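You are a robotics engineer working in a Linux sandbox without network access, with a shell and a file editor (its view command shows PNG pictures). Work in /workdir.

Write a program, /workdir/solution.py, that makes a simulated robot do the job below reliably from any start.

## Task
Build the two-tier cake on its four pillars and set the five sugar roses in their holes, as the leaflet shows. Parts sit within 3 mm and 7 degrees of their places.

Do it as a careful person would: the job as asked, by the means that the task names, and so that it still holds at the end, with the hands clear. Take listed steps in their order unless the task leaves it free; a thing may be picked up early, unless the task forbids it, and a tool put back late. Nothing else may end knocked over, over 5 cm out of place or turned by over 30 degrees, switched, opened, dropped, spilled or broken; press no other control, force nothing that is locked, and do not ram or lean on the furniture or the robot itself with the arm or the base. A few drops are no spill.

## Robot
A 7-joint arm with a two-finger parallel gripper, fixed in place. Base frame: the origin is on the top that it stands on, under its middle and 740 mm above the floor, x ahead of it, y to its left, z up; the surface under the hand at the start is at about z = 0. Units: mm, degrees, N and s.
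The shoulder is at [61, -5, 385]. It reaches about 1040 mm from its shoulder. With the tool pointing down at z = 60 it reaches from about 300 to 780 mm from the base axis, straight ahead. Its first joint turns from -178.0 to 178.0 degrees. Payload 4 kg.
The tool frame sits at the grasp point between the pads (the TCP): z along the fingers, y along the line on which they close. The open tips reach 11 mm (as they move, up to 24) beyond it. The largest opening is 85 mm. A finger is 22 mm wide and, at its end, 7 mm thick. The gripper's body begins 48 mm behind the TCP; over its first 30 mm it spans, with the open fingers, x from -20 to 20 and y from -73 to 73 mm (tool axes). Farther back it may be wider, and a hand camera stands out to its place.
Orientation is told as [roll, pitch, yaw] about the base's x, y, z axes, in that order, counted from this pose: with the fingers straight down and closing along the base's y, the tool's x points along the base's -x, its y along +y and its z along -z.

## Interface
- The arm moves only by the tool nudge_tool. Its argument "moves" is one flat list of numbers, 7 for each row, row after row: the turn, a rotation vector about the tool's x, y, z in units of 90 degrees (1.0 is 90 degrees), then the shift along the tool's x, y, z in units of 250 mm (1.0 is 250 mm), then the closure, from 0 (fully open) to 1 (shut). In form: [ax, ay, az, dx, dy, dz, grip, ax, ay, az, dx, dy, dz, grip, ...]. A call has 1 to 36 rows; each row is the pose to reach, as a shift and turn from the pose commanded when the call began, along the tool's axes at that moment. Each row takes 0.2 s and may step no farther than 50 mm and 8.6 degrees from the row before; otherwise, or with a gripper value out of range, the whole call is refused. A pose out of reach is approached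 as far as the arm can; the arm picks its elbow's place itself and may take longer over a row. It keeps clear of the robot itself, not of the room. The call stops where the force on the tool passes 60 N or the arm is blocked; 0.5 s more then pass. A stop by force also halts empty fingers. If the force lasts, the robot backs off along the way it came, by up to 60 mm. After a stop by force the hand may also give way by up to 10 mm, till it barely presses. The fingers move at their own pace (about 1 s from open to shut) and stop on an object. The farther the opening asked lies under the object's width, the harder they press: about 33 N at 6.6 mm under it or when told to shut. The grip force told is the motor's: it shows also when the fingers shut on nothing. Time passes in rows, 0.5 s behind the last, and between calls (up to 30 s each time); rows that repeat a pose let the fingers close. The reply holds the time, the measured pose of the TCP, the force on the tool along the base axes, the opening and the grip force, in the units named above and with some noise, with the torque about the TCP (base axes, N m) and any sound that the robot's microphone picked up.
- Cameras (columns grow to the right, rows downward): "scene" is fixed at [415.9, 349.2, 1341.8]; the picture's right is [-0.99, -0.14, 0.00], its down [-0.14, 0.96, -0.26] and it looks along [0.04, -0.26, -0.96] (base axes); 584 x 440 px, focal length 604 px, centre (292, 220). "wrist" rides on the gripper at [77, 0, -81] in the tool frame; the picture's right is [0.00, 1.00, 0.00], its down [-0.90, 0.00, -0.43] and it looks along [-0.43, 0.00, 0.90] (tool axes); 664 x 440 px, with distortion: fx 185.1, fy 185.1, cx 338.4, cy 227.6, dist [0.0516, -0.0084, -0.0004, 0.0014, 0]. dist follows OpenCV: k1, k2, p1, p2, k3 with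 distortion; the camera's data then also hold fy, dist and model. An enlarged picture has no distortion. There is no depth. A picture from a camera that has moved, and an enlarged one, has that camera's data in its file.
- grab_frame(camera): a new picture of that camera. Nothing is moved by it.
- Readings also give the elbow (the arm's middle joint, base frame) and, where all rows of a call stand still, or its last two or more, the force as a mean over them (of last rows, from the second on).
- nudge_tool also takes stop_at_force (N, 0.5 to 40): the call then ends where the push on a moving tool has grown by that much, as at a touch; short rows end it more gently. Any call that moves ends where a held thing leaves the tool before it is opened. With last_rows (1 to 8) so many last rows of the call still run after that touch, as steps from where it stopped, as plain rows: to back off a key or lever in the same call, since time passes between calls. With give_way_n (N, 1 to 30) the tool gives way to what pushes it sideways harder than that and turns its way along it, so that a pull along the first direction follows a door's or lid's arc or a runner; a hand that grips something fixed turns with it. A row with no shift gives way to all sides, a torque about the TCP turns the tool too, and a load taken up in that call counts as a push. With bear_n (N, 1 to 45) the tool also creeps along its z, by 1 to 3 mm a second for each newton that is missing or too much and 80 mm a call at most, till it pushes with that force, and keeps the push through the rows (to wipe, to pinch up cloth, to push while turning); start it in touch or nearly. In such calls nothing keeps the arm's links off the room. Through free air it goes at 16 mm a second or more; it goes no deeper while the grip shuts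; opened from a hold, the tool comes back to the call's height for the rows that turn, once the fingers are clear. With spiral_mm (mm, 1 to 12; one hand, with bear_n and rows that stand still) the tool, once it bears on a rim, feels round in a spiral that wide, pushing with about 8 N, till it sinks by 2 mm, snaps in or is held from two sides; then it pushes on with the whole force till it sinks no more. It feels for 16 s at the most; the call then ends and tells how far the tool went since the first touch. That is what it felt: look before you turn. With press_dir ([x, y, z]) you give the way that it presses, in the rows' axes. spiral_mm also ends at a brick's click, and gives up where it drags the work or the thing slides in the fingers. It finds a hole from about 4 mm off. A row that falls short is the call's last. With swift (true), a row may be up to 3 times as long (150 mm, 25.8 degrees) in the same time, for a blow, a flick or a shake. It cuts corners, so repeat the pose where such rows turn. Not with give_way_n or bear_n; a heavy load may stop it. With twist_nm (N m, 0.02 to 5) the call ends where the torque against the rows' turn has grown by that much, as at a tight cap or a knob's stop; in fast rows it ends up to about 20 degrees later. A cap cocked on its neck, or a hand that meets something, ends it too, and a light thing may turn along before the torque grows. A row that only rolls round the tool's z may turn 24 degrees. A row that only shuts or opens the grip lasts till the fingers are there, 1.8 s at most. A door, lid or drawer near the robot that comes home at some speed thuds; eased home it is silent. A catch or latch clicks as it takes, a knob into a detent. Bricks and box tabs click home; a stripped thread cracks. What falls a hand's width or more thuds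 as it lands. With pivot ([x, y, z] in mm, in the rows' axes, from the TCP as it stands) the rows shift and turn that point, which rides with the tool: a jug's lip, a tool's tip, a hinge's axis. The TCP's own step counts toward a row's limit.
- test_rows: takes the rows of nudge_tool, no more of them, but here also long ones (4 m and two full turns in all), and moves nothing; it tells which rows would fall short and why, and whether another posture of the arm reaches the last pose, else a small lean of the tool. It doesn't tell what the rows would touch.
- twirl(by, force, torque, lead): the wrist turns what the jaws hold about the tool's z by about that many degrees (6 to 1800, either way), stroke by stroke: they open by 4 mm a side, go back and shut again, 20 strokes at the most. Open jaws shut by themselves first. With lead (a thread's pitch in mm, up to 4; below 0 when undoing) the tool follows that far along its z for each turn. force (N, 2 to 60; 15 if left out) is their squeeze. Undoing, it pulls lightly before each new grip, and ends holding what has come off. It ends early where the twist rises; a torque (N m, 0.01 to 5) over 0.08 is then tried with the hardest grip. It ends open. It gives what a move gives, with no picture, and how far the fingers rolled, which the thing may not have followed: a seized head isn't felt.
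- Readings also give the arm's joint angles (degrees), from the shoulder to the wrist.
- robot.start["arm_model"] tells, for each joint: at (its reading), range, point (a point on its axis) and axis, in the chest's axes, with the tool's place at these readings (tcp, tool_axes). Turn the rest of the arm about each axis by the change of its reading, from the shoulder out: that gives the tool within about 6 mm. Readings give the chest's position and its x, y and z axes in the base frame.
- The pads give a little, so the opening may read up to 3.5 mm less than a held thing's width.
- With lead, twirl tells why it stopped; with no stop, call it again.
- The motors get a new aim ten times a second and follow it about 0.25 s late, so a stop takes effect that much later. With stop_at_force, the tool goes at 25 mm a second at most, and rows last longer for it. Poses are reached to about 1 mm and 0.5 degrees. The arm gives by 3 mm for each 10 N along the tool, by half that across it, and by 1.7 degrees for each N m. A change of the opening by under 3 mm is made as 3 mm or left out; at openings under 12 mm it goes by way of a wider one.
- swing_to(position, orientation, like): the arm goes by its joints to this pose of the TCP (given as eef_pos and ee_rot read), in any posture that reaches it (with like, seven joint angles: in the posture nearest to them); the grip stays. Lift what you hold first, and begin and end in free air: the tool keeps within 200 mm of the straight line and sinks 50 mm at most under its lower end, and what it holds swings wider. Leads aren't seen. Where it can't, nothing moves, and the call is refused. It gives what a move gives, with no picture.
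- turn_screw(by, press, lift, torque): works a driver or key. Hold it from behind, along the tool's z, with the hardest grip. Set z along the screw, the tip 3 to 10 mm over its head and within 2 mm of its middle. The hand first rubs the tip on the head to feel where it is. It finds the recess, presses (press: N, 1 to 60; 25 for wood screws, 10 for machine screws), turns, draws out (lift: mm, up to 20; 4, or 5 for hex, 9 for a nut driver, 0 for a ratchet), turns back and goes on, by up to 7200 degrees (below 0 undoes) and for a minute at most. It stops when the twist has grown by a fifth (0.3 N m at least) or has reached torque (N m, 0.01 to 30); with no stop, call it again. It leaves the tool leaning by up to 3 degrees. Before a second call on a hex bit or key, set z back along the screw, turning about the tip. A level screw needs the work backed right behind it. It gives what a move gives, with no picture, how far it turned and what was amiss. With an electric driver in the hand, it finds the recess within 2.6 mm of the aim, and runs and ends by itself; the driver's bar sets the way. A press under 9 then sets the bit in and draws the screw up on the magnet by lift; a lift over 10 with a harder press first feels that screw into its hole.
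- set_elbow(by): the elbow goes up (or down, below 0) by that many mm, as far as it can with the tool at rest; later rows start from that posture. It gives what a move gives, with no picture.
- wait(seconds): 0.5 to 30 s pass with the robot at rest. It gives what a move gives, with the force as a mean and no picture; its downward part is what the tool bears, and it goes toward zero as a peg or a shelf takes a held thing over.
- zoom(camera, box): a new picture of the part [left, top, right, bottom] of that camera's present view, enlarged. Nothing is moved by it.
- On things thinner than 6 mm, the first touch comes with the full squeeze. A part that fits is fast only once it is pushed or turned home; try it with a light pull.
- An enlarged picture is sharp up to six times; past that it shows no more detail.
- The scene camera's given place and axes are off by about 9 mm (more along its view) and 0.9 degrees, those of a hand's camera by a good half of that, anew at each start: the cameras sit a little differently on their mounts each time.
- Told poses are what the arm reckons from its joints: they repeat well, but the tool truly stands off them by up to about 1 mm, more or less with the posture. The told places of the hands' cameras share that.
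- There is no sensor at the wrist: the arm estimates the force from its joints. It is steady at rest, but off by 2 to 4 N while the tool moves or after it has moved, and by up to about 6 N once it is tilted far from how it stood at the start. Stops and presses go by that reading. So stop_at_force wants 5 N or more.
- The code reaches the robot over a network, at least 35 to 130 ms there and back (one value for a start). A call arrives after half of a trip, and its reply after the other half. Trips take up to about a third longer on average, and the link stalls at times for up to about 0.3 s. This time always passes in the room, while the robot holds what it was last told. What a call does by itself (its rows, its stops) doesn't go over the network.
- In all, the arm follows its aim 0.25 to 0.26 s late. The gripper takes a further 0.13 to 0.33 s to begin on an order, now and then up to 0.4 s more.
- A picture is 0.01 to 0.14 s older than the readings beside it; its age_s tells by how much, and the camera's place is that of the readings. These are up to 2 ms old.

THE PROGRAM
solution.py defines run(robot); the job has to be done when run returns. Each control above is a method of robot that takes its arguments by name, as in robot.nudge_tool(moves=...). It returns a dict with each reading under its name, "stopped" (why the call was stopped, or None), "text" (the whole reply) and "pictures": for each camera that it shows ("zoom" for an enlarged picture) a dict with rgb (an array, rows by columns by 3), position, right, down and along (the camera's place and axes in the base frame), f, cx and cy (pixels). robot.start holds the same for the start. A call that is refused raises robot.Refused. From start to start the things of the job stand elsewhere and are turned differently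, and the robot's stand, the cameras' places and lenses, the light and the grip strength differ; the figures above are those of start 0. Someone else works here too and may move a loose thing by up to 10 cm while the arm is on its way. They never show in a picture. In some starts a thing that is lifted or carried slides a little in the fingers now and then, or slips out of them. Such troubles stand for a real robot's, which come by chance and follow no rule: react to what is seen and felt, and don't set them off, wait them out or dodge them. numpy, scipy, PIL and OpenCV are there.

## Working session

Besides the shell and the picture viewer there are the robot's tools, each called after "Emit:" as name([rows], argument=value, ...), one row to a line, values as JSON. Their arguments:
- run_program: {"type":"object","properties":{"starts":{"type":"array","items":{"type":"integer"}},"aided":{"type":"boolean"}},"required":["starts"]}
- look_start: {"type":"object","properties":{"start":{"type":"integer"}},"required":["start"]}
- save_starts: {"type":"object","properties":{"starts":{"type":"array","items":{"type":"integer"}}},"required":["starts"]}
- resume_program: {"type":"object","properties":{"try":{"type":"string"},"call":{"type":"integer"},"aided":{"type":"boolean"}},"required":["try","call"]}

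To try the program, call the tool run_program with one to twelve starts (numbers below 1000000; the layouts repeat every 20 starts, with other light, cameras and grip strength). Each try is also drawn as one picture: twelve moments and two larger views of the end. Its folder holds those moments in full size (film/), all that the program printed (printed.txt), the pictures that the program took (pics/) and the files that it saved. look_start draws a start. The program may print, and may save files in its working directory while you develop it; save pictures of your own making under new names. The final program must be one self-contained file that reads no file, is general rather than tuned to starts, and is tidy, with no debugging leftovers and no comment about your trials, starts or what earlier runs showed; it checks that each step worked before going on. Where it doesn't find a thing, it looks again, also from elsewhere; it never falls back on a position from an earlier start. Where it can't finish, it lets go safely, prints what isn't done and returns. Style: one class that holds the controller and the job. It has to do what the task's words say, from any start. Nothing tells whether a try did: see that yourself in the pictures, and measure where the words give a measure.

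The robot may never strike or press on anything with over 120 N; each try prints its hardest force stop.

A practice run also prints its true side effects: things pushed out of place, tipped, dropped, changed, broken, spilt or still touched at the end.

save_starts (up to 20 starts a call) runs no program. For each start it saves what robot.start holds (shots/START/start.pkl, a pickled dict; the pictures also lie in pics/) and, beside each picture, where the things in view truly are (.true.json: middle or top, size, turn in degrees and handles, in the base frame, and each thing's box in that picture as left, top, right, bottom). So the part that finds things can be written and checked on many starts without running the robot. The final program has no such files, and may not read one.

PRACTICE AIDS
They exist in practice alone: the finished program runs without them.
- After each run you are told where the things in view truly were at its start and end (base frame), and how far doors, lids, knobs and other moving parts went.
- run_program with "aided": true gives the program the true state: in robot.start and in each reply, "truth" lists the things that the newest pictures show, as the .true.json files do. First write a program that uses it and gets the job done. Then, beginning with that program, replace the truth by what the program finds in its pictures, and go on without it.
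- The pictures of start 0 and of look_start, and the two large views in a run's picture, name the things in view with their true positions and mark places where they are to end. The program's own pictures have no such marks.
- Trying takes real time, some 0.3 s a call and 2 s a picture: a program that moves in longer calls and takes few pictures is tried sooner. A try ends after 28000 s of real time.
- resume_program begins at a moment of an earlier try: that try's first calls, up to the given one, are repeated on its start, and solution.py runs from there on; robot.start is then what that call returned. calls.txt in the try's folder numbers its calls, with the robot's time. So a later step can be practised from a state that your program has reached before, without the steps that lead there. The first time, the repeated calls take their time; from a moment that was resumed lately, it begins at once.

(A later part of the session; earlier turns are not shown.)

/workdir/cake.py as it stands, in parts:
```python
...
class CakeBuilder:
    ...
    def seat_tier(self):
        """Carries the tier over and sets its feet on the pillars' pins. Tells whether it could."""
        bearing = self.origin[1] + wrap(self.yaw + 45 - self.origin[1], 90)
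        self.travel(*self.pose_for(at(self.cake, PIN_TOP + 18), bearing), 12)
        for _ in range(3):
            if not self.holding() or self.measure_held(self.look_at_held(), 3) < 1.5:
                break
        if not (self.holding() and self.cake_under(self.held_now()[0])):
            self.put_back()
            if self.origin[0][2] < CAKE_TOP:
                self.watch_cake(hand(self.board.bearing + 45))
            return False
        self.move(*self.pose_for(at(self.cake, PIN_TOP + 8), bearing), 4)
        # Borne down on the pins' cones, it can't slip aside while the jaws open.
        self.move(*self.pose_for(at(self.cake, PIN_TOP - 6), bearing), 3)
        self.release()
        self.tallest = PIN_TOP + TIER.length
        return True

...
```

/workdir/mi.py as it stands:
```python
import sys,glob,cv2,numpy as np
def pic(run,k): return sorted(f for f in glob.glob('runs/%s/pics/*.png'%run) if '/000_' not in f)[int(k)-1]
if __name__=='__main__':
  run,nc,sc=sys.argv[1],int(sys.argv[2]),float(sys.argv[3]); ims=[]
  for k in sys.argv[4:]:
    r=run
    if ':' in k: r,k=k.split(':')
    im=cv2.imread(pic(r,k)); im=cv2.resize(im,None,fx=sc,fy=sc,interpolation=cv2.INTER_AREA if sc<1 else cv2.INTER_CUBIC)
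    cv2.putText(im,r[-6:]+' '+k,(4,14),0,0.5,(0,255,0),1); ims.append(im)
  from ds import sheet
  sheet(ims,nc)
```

Emit:
run_program(starts=[2003,2009,2012,2015,2016,2017,2019,2011,2020,2025])

```text
start 2003: the program ran to its end; ended at 389 s after 298 calls; force stops 0; side effects: none; picture: runs/084_start2003/film.png
truly, at the start (base frame, mm): large iced cake middle [447.0, 97.0, 50.0], turned -11.0 degrees; cake pillar middle [615.0, 118.0, 73.0], turned 178.0 degrees; cake pillar middle [614.0, 69.0, 73.0], turned 178.0 degrees; cake pillar middle [612.0, 17.0, 73.0], turned 178.0 degrees; cake pillar middle [610.0, -32.0, 73.0], turned 178.0 degrees; pink sugar rose middle [707.0, 180.0, 39.0], turned 178.0 degrees; pink sugar rose middle [701.0, 15.0, 39.0], turned 178.0 degrees; yellow sugar rose middle [705.0, 125.0, 39.0], turned 178.0 degrees; yellow sugar rose middle [700.0, -40.0, 39.0], turned 178.0 degrees; small iced cake middle [248.0, 85.0, 74.0], turned 178.0 degrees; red sugar rose middle [703.0, 70.0, 42.0], turned 178.0 degrees; tiered cake leaflet middle [461.0, -260.0, 133.0], turned -179.0 degrees; pillar holder middle [612.0, 43.0, 29.0], turned 178.0 degrees; wooden pastry board middle [453.0, 78.0, 6.0], turned 178.0 degrees
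truly, at the end (base frame, mm): large iced cake middle [447.0, 97.0, 50.0], turned -12.0 degrees; cake pillar middle [426.0, 127.0, 92.0], turned 35.0 degrees; cake pillar middle [417.0, 76.0, 92.0], turned 122.0 degrees; pink sugar rose middle [386.0, 109.0, 88.0], turned 78.0 degrees; pink sugar rose middle [507.0, 85.0, 88.0], turned 78.0 degrees; yellow sugar rose middle [459.0, 157.0, 88.0], turned 168.0 degrees; yellow sugar rose middle [434.0, 37.0, 88.0], turned 152.0 degrees; small iced cake middle [447.0, 97.0, 169.0], turned 168.0 degrees; red sugar rose middle [446.0, 97.0, 203.0], turned 133.0 degrees; wooden pastry board middle [453.0, 78.0, 6.0], turned 178.0 degrees; pillar holder middle [613.0, 43.0, 29.0], turned 178.0 degrees; beech riser middle [248.0, 85.0, 28.0], turned 178.0 degrees; rose holder middle [704.0, 70.0, 25.0], turned 178.0 degrees
The cake is built.

start 2009: the program ran to its end; ended at 388 s after 298 calls; force stops 0; side effects: none; picture: runs/084_start2009/film.png
truly, at the start (base frame, mm): large iced cake middle [489.0, 42.0, 50.0], turned 178.0 degrees; cake pillar middle [652.0, 111.0, 73.0], turned 178.0 degrees; cake pillar middle [651.0, 61.0, 73.0], turned 178.0 degrees; cake pillar middle [648.0, 9.0, 73.0], turned 178.0 degrees; cake pillar middle [646.0, -39.0, 73.0], turned 178.0 degrees; pink sugar rose middle [745.0, 172.0, 39.0], turned 178.0 degrees; pink sugar rose middle [738.0, 7.0, 39.0], turned 178.0 degrees; yellow sugar rose middle [742.0, 117.0, 39.0], turned 178.0 degrees; yellow sugar rose middle [735.0, -48.0, 39.0], turned 178.0 degrees; small iced cake middle [285.0, 81.0, 74.0], turned 178.0 degrees; red sugar rose middle [740.0, 62.0, 42.0], turned 178.0 degrees;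 beech riser middle [285.0, 81.0, 28.0], turned 178.0 degrees; wooden pastry board middle [490.0, 72.0, 6.0], turned 178.0 degrees
truly, at the end (base frame, mm): large iced cake middle [489.0, 43.0, 50.0], turned 177.0 degrees; cake pillar middle [465.0, 69.0, 92.0], turned 42.0 degrees; cake pillar middle [516.0, 67.0, 92.0], turned 135.0 degrees; cake pillar middle [513.0, 17.0, 92.0], turned 41.0 degrees; pink sugar rose middle [550.0, 40.0, 88.0], turned 88.0 degrees; yellow sugar rose middle [492.0, 104.0, 88.0], turned 178.0 degrees; small iced cake middle [488.0, 43.0, 169.0], turned 178.0 degrees; red sugar rose middle [488.0, 43.0, 203.0], turned 133.0 degrees; wooden pastry board middle [490.0, 72.0, 6.0], turned 178.0 degrees; pillar holder middle [650.0, 36.0, 29.0], turned 178.0 degrees; beech riser middle [285.0, 81.0, 28.0], turned 178.0 degrees; tiered cake leaflet middle [446.0, -243.0, 133.0], turned -177.0 degrees; rose holder middle [741.0, 62.0, 25.0], turned 177.0 degrees
The cake is built.

start 2012: the program ran to its end; ended at 403 s after 299 calls; force stops 0; side effects: none; picture: runs/084_start2012/film.png
truly, at the start (base frame, mm): large iced cake middle [487.0, -33.0, 50.0], turned 167.0 degrees; cake pillar middle [656.0, -34.0, 73.0], turned 176.0 degrees; cake pillar middle [654.0, -83.0, 73.0], turned 176.0 degrees; cake pillar middle [650.0, -135.0, 73.0], turned 176.0 degrees; cake pillar middle [646.0, -184.0, 73.0], turned 176.0 degrees; pink sugar rose middle [751.0, 24.0, 39.0], turned 176.0 degrees; pink sugar rose middle [739.0, -140.0, 39.0], turned 176.0 degrees; yellow sugar rose middle [747.0, -31.0, 39.0], turned 176.0 degrees; yellow sugar rose middle [735.0, -195.0, 39.0], turned 176.0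 degrees; small iced cake middle [289.0, -54.0, 74.0], turned 176.0 degrees; red sugar rose middle [743.0, -86.0, 42.0], turned 176.0 degrees
truly, at the end (base frame, mm): large iced cake middle [487.0, -36.0, 50.0], turned 167.0 degrees; pink sugar rose middle [547.0, -50.0, 88.0], turned 76.0 degrees; yellow sugar rose middle [501.0, 24.0, 88.0], turned 166.0 degrees; small iced cake middle [487.0, -37.0, 169.0], turned 167.0 degrees; red sugar rose middle [487.0, -37.0, 203.0], turned 131.0 degrees; wooden pastry board middle [494.0, -68.0, 6.0], turned 176.0 degrees; pillar holder middle [651.0, -109.0, 29.0], turned 176.0 degrees; beech riser middle [289.0, -53.0, 28.0], turned 176.0 degrees; rose holder middle [742.0, -86.0, 25.0], turned 176.0 degrees
The cake is built.

start 2015: the program ran to its end; ended at 386 s after 298 calls; force stops 0; side effects: none; picture: runs/084_start2015/film.png
truly, at the start (base frame, mm): large iced cake middle [441.0, -40.0, 50.0], turned 180.0 degrees; cake pillar middle [602.0, 34.0, 73.0], turned 180.0 degrees; cake pillar middle [603.0, -15.0, 73.0], turned 180.0 degrees; cake pillar middle [602.0, -67.0, 73.0], turned 180.0 degrees; cake pillar middle [601.0, -116.0, 73.0], turned 180.0 degrees; pink sugar rose middle [692.0, 99.0, 39.0], turned 180.0 degrees; pink sugar rose middle [691.0, -66.0, 39.0], turned 180.0 degrees; yellow sugar rose middle [692.0, 44.0, 39.0], turned 180.0 degrees; yellow sugar rose middle [691.0, -121.0, 39.0], turned 180.0 degrees; small iced cake middle [237.0, -8.0, 74.0], turned 180.0 degrees; red sugar rose middle [692.0, -11.0, 42.0], turned 180.0 degrees; pillar holder middle [601.0, -41.0, 29.0], turned 180.0 degrees; rose holder middle [692.0, -11.0, 25.0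], turned 180.0 degrees; wooden pastry board middle [442.0, -10.0, 6.0], turned 180.0 degrees; tiered cake leaflet middle [578.0, -337.0, 133.0], turned 177.0 degrees; beech riser middle [237.0, -8.0, 28.0], turned 180.0 degrees
truly, at the end (base frame, mm): large iced cake middle [442.0, -39.0, 50.0], turned 179.0 degrees; cake pillar middle [469.0, -14.0, 92.0], turned 132.0 degrees; pink sugar rose middle [504.0, -40.0, 88.0], turned 105.0 degrees; yellow sugar rose middle [444.0, 22.0, 88.0], turned 180.0 degrees; small iced cake middle [442.0, -40.0, 169.0], turned 179.0 degrees; red sugar rose middle [441.0, -41.0, 203.0], turned 135.0 degrees; wooden pastry board middle [442.0, -10.0, 6.0], turned 180.0 degrees; pillar holder middle [604.0, -41.0, 29.0], turned 179.0 degrees; beech riser middle [236.0, -8.0, 28.0], turned 180.0 degrees; rose holder middle [692.0, -11.0, 25.0], turned 180.0 degrees; tiered cake leaflet middle [578.0, -337.0, 133.0], turned 177.0 degrees
The cake is built.

start 2016: the program ran to its end; ended at 385 s after 299 calls; force stops 0; side effects: none; picture: runs/084_start2016/film.png
truly, at the start (base frame, mm): large iced cake middle [442.0, 93.0, 50.0], turned -179.0 degrees; cake pillar middle [601.0, 171.0, 73.0], turned -179.0 degrees; cake pillar middle [603.0, 122.0, 73.0], turned -179.0 degrees; cake pillar middle [604.0, 70.0, 73.0], turned -179.0 degrees; cake pillar middle [604.0, 21.0, 73.0], turned -179.0 degrees; pink sugar rose middle [689.0, 238.0, 39.0], turned -179.0 degrees; pink sugar rose middle [693.0, 73.0, 39.0], turned -179.0 degrees; yellow sugar rose middle [691.0, 183.0, 39.0], turned -179.0 degrees; yellow sugar rose middle [694.0, 18.0, 39.0], turned -179.0 degrees; small iced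 cake middle [237.0, 119.0, 74.0], turned -179.0 degrees; red sugar rose middle [692.0, 128.0, 42.0], turned -179.0 degrees; tiered cake leaflet middle [416.0, -184.0, 133.0], turned 176.0 degrees; pillar holder middle [602.0, 96.0, 29.0], turned -179.0 degrees; rose holder middle [692.0, 128.0, 25.0], turned -179.0 degrees; wooden pastry board middle [442.0, 123.0, 6.0], turned -179.0 degrees
truly, at the end (base frame, mm): large iced cake middle [442.0, 94.0, 50.0], turned -178.0 degrees; pink sugar rose middle [381.0, 92.0, 88.0], turned 91.0 degrees; pink sugar rose middle [503.0, 97.0, 88.0], turned 92.0 degrees; yellow sugar rose middle [441.0, 156.0, 88.0], turned -179.0 degrees; small iced cake middle [442.0, 94.0, 169.0], turned 180.0 degrees; red sugar rose middle [442.0, 94.0, 203.0], turned 136.0 degrees; wooden pastry board middle [442.0, 123.0, 6.0], turned -179.0 degrees; pillar holder middle [605.0, 96.0, 29.0], turned -179.0 degrees; tiered cake leaflet middle [416.0, -184.0, 133.0], turned 176.0 degrees; beech riser middle [236.0, 119.0, 28.0], turned -179.0 degrees; rose holder middle [693.0, 128.0, 25.0], turned -179.0 degrees
The cake is built.

start 2017: the program ran to its end; ended at 379 s after 297 calls; force stops 0; side effects: none; picture: runs/084_start2017/film.png
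truly, at the start (base frame, mm): large iced cake middle [442.0, -5.0, 50.0], turned 177.0 degrees; cake pillar middle [607.0, 61.0, 73.0], turned 177.0 degrees; cake pillar middle [605.0, 11.0, 73.0], turned 177.0 degrees; cake pillar middle [601.0, -41.0, 73.0], turned 177.0 degrees; cake pillar middle [598.0, -89.0, 73.0], turned 177.0 degrees; pink sugar rose middle [700.0, 120.0, 39.0], turned 177.0 degrees; pink sugar rose middle [690.0, -45.0, 39.0], turned 177.0 degrees; yellow sugar rose middle [697.0, 65.0, 39.0], turned 177.0 degrees; yellow sugar rose middle [687.0, -99.0, 39.0], turned 177.0 degrees; small iced cake middle [239.0, 37.0, 74.0], turned 177.0 degrees; red sugar rose middle [694.0, 10.0, 42.0], turned 177.0 degrees; pillar holder middle [602.0, -14.0, 29.0], turned 177.0 degrees; wooden pastry board middle [444.0, 25.0, 6.0], turned 177.0 degrees; rose holder middle [694.0, 10.0, 25.0], turned 177.0 degrees; beech riser middle [239.0, 37.0, 28.0], turned 177.0 degrees; tiered cake leaflet middle [579.0, -285.0, 133.0], turned -178.0 degrees
truly, at the end (base frame, mm): large iced cake middle [442.0, -3.0, 50.0], turned 177.0 degrees; cake pillar middle [418.0, 24.0, 92.0], turned -19.0 degrees; cake pillar middle [469.0, 20.0, 92.0], turned 135.0 degrees; cake pillar middle [466.0, -31.0, 92.0], turned 10.0 degrees; pink sugar rose middle [503.0, -6.0, 88.0], turned 88.0 degrees; yellow sugar rose middle [445.0, 58.0, 88.0], turned 177.0 degrees; small iced cake middle [443.0, -3.0, 169.0], turned 177.0 degrees; red sugar rose middle [443.0, -3.0, 203.0], turned 132.0 degrees; wooden pastry board middle [444.0, 25.0, 6.0], turned 177.0 degrees; pillar holder middle [602.0, -15.0, 29.0], turned 178.0 degrees; beech riser middle [239.0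, 37.0, 28.0], turned 177.0 degrees; tiered cake leaflet middle [579.0, -285.0, 133.0], turned -178.0 degrees; rose holder middle [693.0, 11.0, 25.0], turned 177.0 degrees
The cake is built.

start 2019: the program ran to its end; ended at 423 s after 300 calls; force stops 0; side effects: none; picture: runs/084_start2019/film.png
truly, at the start (base frame, mm): large iced cake middle [368.0, 303.0, 50.0], turned -130.0 degrees; cake pillar middle [414.0, 474.0, 73.0], turned -130.0 degrees; cake pillar middle [452.0, 443.0, 73.0], turned -130.0 degrees; cake pillar middle [492.0, 409.0, 73.0], turned -130.0 degrees; cake pillar middle [529.0, 376.0, 73.0], turned -130.0 degrees; pink sugar rose middle [423.0, 584.0, 39.0], turned -130.0 degrees; pink sugar rose middle [549.0, 477.0, 39.0], turned -130.0 degrees; yellow sugar rose middle [465.0, 549.0, 39.0], turned -130.0 degrees; yellow sugar rose middle [591.0, 442.0, 39.0], turned -130.0 degrees; small iced cake middle [212.0, 166.0, 74.0], turned -130.0 degrees; red sugar rose middle [507.0, 513.0, 42.0], turned -130.0 degrees; wooden pastry board middle [345.0, 322.0, 6.0], turned -130.0 degrees; pillar holder middle [471.0, 425.0, 29.0], turned -130.0 degrees
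truly, at the end (base frame, mm): large iced cake middle [368.0, 304.0, 50.0], turned -130.0 degrees; pink sugar rose middle [327.0, 257.0, 88.0], turned 124.0 degrees; pink sugar rose middle [408.0, 350.0, 88.0], turned 125.0 degrees; yellow sugar rose middle [321.0, 343.0, 88.0], turned -131.0 degrees; small iced cake middle [367.0, 303.0, 169.0], turned -130.0 degrees; red sugar rose middle [367.0, 303.0, 203.0], turned -175.0 degrees; wooden pastry board middle [345.0, 322.0, 6.0], turned -130.0 degrees; pillar holder middle [472.0, 425.0, 29.0], turned -130.0 degrees; beech riser middle [212.0, 166.0, 28.0], turned -130.0 degrees; tiered cake leaflet middle [604.0, 137.0, 133.0], turned -132.0 degrees; rose holder middle [506.0, 513.0, 25.0], turned -130.0 degrees
The cake is built.

start 2011: the program ran to its end; ended at 401 s after 304 calls; force stops 0; side effects: none; picture: runs/084_start2011/film.png
truly, at the start (base frame, mm): large iced cake middle [350.0, 273.0, 50.0], turned -130.0 degrees; cake pillar middle [396.0, 444.0, 73.0], turned -130.0 degrees; cake pillar middle [434.0, 413.0, 73.0], turned -130.0 degrees; cake pillar middle [474.0, 379.0, 73.0], turned -130.0 degrees; cake pillar middle [511.0, 347.0, 73.0], turned -130.0 degrees; pink sugar rose middle [404.0, 554.0, 39.0], turned -130.0 degrees; pink sugar rose middle [530.0, 448.0, 39.0], turned -130.0 degrees; yellow sugar rose middle [446.0, 519.0, 39.0], turned -130.0 degrees; yellow sugar rose middle [572.0, 413.0, 39.0], turned -130.0 degrees; small iced cake middle [195.0, 136.0, 74.0], turned -130.0 degrees; red sugar rose middle [488.0, 484.0, 42.0], turned -130.0 degrees; wooden pastry board middle [327.0, 292.0, 6.0], turned -130.0 degrees; pillar holder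 middle [453.0, 395.0, 29.0], turned -130.0 degrees; rose holder middle [488.0, 484.0, 25.0], turned -130.0 degrees; beech riser middle [195.0, 136.0, 28.0], turned -130.0 degrees
truly, at the end (base frame, mm): large iced cake middle [350.0, 273.0, 50.0], turned -130.0 degrees; cake pillar middle [347.0, 308.0, 92.0], turned -145.0 degrees; cake pillar middle [386.0, 276.0, 92.0], turned 123.0 degrees; pink sugar rose middle [389.0, 320.0, 88.0], turned 139.0 degrees; yellow sugar rose middle [303.0, 313.0, 88.0], turned -115.0 degrees; yellow sugar rose middle [397.0, 233.0, 88.0], turned -147.0 degrees; small iced cake middle [350.0, 273.0, 169.0], turned -128.0 degrees; red sugar rose middle [349.0, 273.0, 203.0], turned -175.0 degrees; wooden pastry board middle [327.0, 292.0, 6.0], turned -130.0 degrees; pillar holder middle [454.0, 397.0, 29.0], turned -131.0 degrees; beech riser middle [195.0, 136.0, 28.0], turned -130.0 degrees; tiered cake leaflet middle [563.0, 65.0, 133.0], turned -138.0 degrees; rose holder middle [489.0, 485.0, 25.0], turned -130.0 degrees
The cake is built.

start 2020: the program ran to its end; ended at 532 s after 388 calls; force stops 0; side effects: none; picture: runs/084_start2020/film.png
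truly, at the start (base frame, mm): large iced cake middle [422.0, 44.0, 50.0], turned 95.0 degrees; cake pillar middle [588.0, 82.0, 73.0], turned -179.0 degrees; cake pillar middle [590.0, 33.0, 73.0], turned -179.0 degrees; cake pillar middle [591.0, -19.0, 73.0], turned -179.0 degrees; cake pillar middle [591.0, -68.0, 73.0], turned -179.0 degrees; pink sugar rose middle [677.0, 149.0, 39.0], turned -179.0 degrees; pink sugar rose middle [680.0, -16.0, 39.0], turned -179.0 degrees; yellow sugar rose middle [678.0, 94.0, 39.0], turned -179.0 degrees; yellow sugar rose middle [681.0, -71.0, 39.0], turned -179.0 degrees; small iced cake middle [224.0, 30.0, 74.0], turned -179.0 degrees; red sugar rose middle [679.0, 39.0, 42.0], turned -179.0 degrees; wooden pastry board middle [429.0, 34.0, 6.0], turned -179.0 degrees; beech riser middle [224.0, 30.0, 28.0], turned -179.0 degrees; pillar holder middle [589.0, 7.0, 29.0], turned -179.0 degrees
truly, at the end (base frame, mm): large iced cake middle [422.0, 45.0, 50.0], turned 95.0 degrees; pink sugar rose middle [483.0, 51.0, 88.0], turned 97.0 degrees; yellow sugar rose middle [417.0, 107.0, 88.0], turned -177.0 degrees; small iced cake middle [421.0, 46.0, 169.0], turned -84.0 degrees; red sugar rose middle [420.0, 45.0, 203.0], turned 136.0 degrees; wooden pastry board middle [429.0, 34.0, 6.0], turned -179.0 degrees; pillar holder middle [590.0, 7.0, 29.0], turned -179.0 degrees; beech riser middle [224.0, 30.0, 28.0], turned -179.0 degrees; rose holder middle [679.0, 39.0, 25.0], turned -179.0 degrees
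The small tier is not down on the pillars.
The small tier did not come up in the fingers.
The small tier did not come up in the fingers.
The cake is built.

start 2025: the program ran to its end; ended at 384 s after 296 calls; force stops 0; side effects: none; picture: runs/084_start2025/film.png
truly, at the start (base frame, mm): large iced cake middle [444.0, -46.0, 50.0], turned -178.0 degrees; cake pillar middle [601.0, 35.0, 73.0], turned -178.0 degrees; cake pillar middle [604.0, -14.0, 73.0], turned -178.0 degrees; cake pillar middle [606.0, -66.0, 73.0], turned -178.0 degrees; cake pillar middle [607.0, -115.0, 73.0], turned -178.0 degrees; pink sugar rose middle [689.0, 103.0, 39.0], turned -178.0 degrees; pink sugar rose middle [695.0, -62.0, 39.0], turned -178.0 degrees; yellow sugar rose middle [691.0, 48.0, 39.0], turned -178.0 degrees; yellow sugar rose middle [697.0, -117.0, 39.0], turned -178.0 degrees; small iced cake middle [238.0, -23.0, 74.0], turned -178.0 degrees; red sugar rose middle [693.0, -7.0, 42.0], turned -178.0 degrees; pillar holder middle [604.0, -40.0, 29.0], turned -178.0 degrees; wooden pastry board middle [443.0, -16.0, 6.0], turned -178.0 degrees; rose holder middle [693.0, -7.0, 25.0], turned -178.0 degrees
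truly, at the end (base frame, mm): large iced cake middle [444.0, -45.0, 50.0], turned -178.0 degrees; cake pillar middle [418.0, -21.0, 92.0], turned 106.0 degrees; pink sugar rose middle [383.0, -47.0, 88.0], turned 92.0 degrees; pink sugar rose middle [506.0, -42.0, 88.0], turned 92.0 degrees; yellow sugar rose middle [442.0, 17.0, 88.0], turned -165.0 degrees; small iced cake middle [444.0, -45.0, 169.0], turned -178.0 degrees; red sugar rose middle [443.0, -45.0, 203.0], turned 151.0 degrees; wooden pastry board middle [443.0, -16.0, 6.0], turned -178.0 degrees; pillar holder middle [604.0, -40.0, 29.0], turned -177.0 degrees; beech riser middle [238.0, -22.0, 28.0], turned -178.0 degrees; tiered cake leaflet middle [341.0, -330.0, 133.0], turned -177.0 degrees; rose holder middle [693.0, -7.0, 25.0], turned -178.0 degrees
truly, parts that move: door lever turns from 0 (shut) to 40 (open) degrees: -0 at the start, -0 to -0 on the way, -0 at the end
The cake is built.
```

```bash
cd /workdir && ls runs/084_start2020/pics/*.png | wc -l; ls runs/084_start2020/pics/*.png | tail -32 | xargs -n1 basename | tr '\n' ' '; python3 mi.py 084_start2020 5 0.55 $(seq 54 78); ls -t tmp | head -3; grep -n "def sheet" -A6 ds.py
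```

```text
83
256_zoom.png 261_zoom.png 267_zoom.png 271_zoom.png 276_zoom.png 281_zoom.png 292_zoom.png 296_zoom.png 297_zoom.png 305_zoom.png 309_zoom.png 313_zoom.png 319_zoom.png 330_zoom.png 338_zoom.png 342_zoom.png 348_zoom.png 358_zoom.png 367_zoom.png 371_zoom.png 376_zoom.png 387_zoom.png 391_zoom.png 392_zoom.png 401_zoom.png 406_zoom.png 411_zoom.png 416_zoom.png 422_zoom.png 423_zoom.png 426_zoom.png 432_zoom.png a.png
m.png
sc.py
19:def sheet(ims,nc,out='tmp/a.png'):
20-    h=max(i.shape[0] for i in ims); w=max(i.shape[1] for i in ims)
21-    ims=[cv2.copyMakeBorder(i,0,h-i.shape[0],0,w-i.shape[1],0) for i in ims]
22-    while len(ims)%nc: ims.append(ims[0]*0)
23-    cv2.imwrite(out,np.vstack([np.hstack(ims[k:k+nc]) for k in range(0,len(ims),nc)]))
24-def near(d,n,X): return min(tr(d,n),key=lambda t:np.linalg.norm(np.array(t['centre'])-X))
```

View /workdir/tmp/a.png

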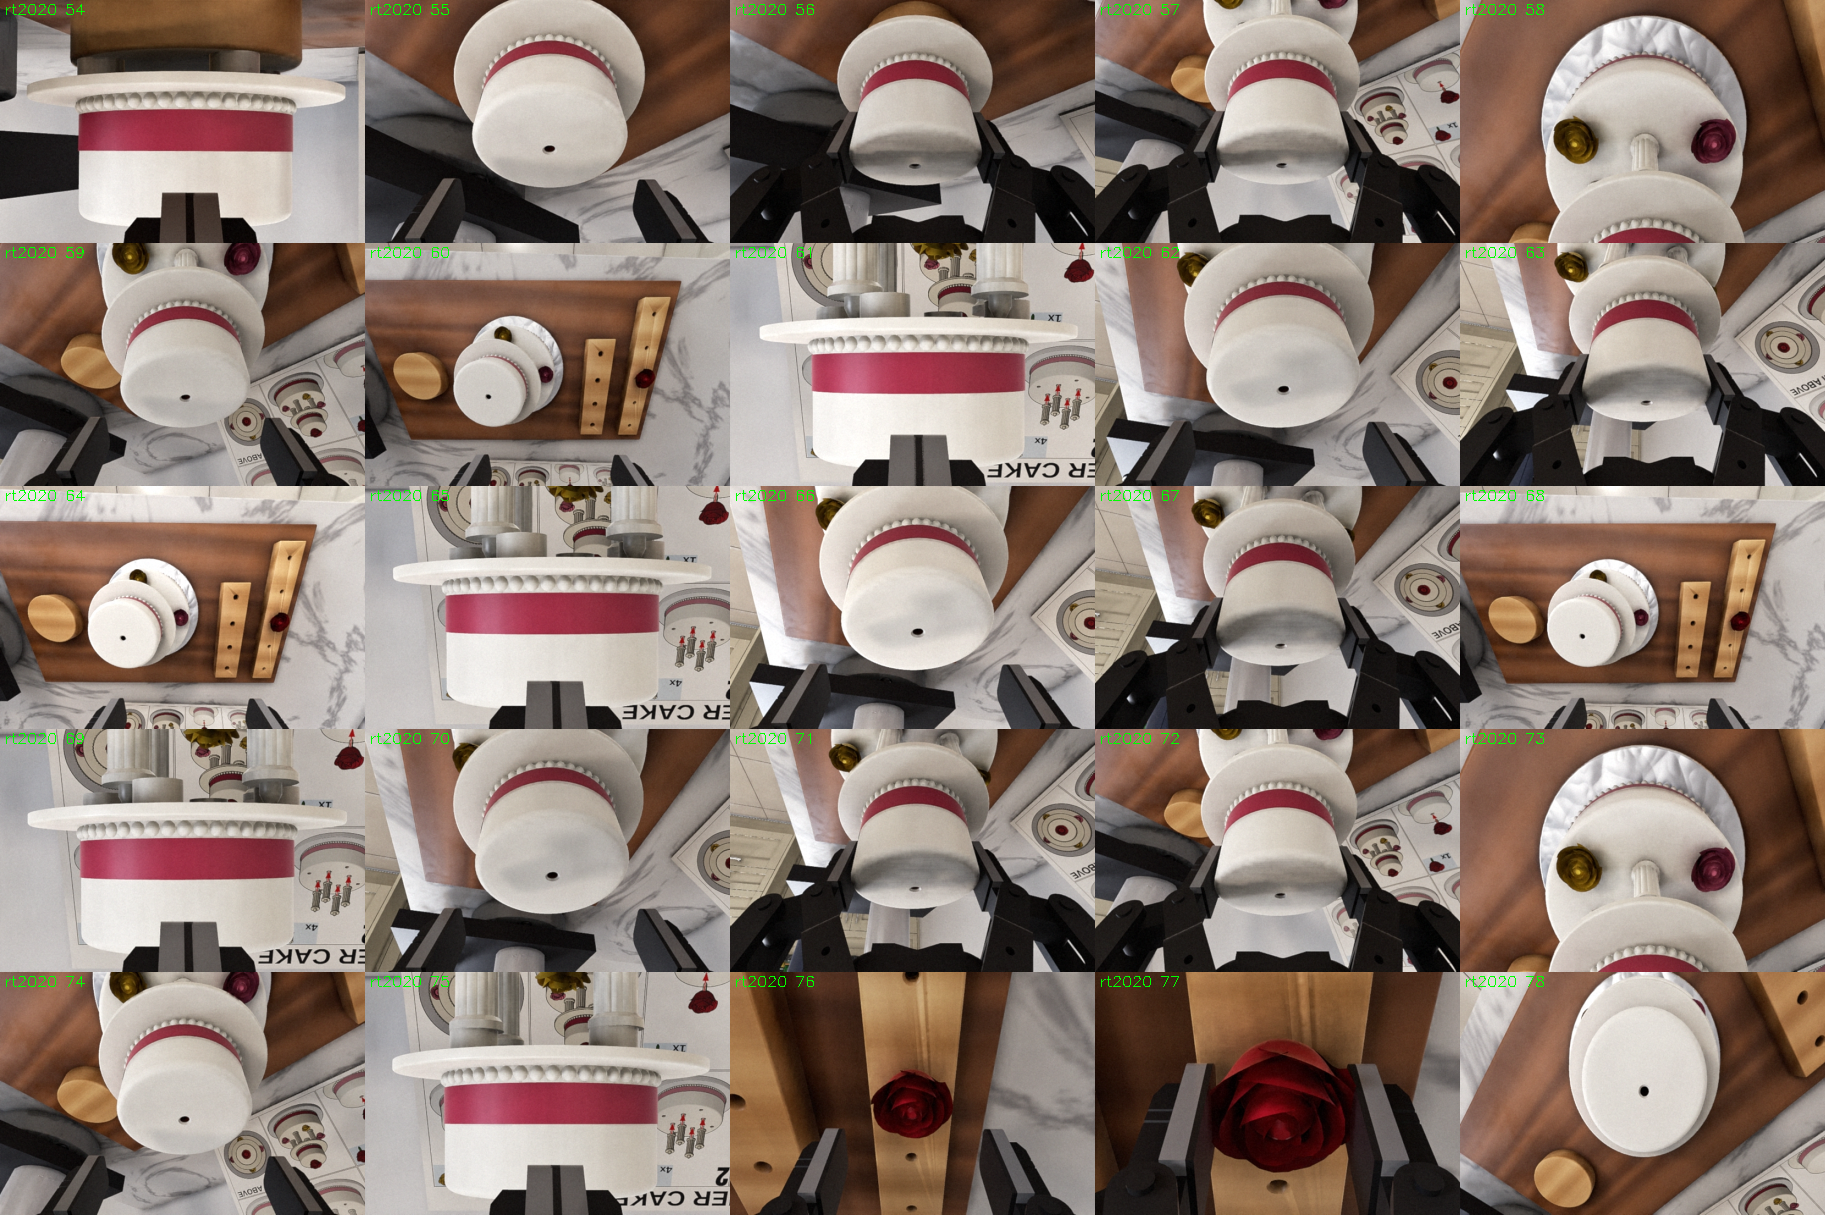

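```bash
cd /workdir && sed -i "s/# Borne down on the pins' cones, it can't slip aside while the jaws open./# Borne down on the pins, it is less apt to slip aside while the jaws open./" cake.py && cp cake.py solution.py && grep -n "#" solution.py | cut -c1-130
```

```text
19:WRIST_BEHIND = 310          # from the TCP back to the wrist
20:WRIST_RANGE = (255, 728)    # usable distance from the shoulder to the wrist
22:FINGER_REACH = 25           # from the TCP to the ends of the fingers, when they hold a part
25:SEAT, PIN_TOP = 139.5, 147.5  # where the tier's feet stand on the pillars; the pins' ends
27:THROAT = 1.2                # a hole's dark throat lies this far under the icing
28:ICING = 5.3                 # pictures are balanced so that white icing has this log colour
30:HOLES = [(45 * k, 36 if k % 2 else 62) for k in range(8)]   # bearing, radius
32:# Turned shapes, as (height, radius) from the lowest point up.
39:# Along a part from its tip: length, depth (what goes into the hole), hold (the TCP) and
40:# head (a rose's widest ring). rest is the tip's height in the holder, width is what the
41:# jaws read on the part, and lean is the hand's, which lets the camera see a rose's stem.
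210:        # Edges that are out of sight count neither for a pose nor against it.
390:        self.board = None       # its bearing points along it, away from the robot
391:        self.cake = None        # the middle of the large cake's top
392:        self.yaw = None         # the bearing of a pink rose's hole
393:        self.tier = None        # the point between the small tier's feet
394:        self.tallest = PIN_TOP  # the height to clear on the way
395:        self.spare = {}         # by name: where parts were last seen waiting
396:        self.held = None        # the part in the fingers, with tip and axis in tool axes
397:        self.origin = None      # where its tip stood, and the hand's bearing there
398:        self.pattern = None     # its petals as they looked when it was gripped
400:    # The arm
426:        # Rows count from the commanded pose, so that is tracked, drawn gently to the readings.
485:    # The camera
527:    # Finding things
650:    # A part in the fingers
738:    # Pillars and roses
832:        # The jaws close along the circle of holes, with the camera off the leaflet's side.
835:    # The small tier
882:        for lean in range(TIER.lean, 36, 3):   # enough to keep the wrist off the shoulder
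932:        # Borne down on the pins, it is less apt to slip aside while the jaws open.
975:    # The job
```

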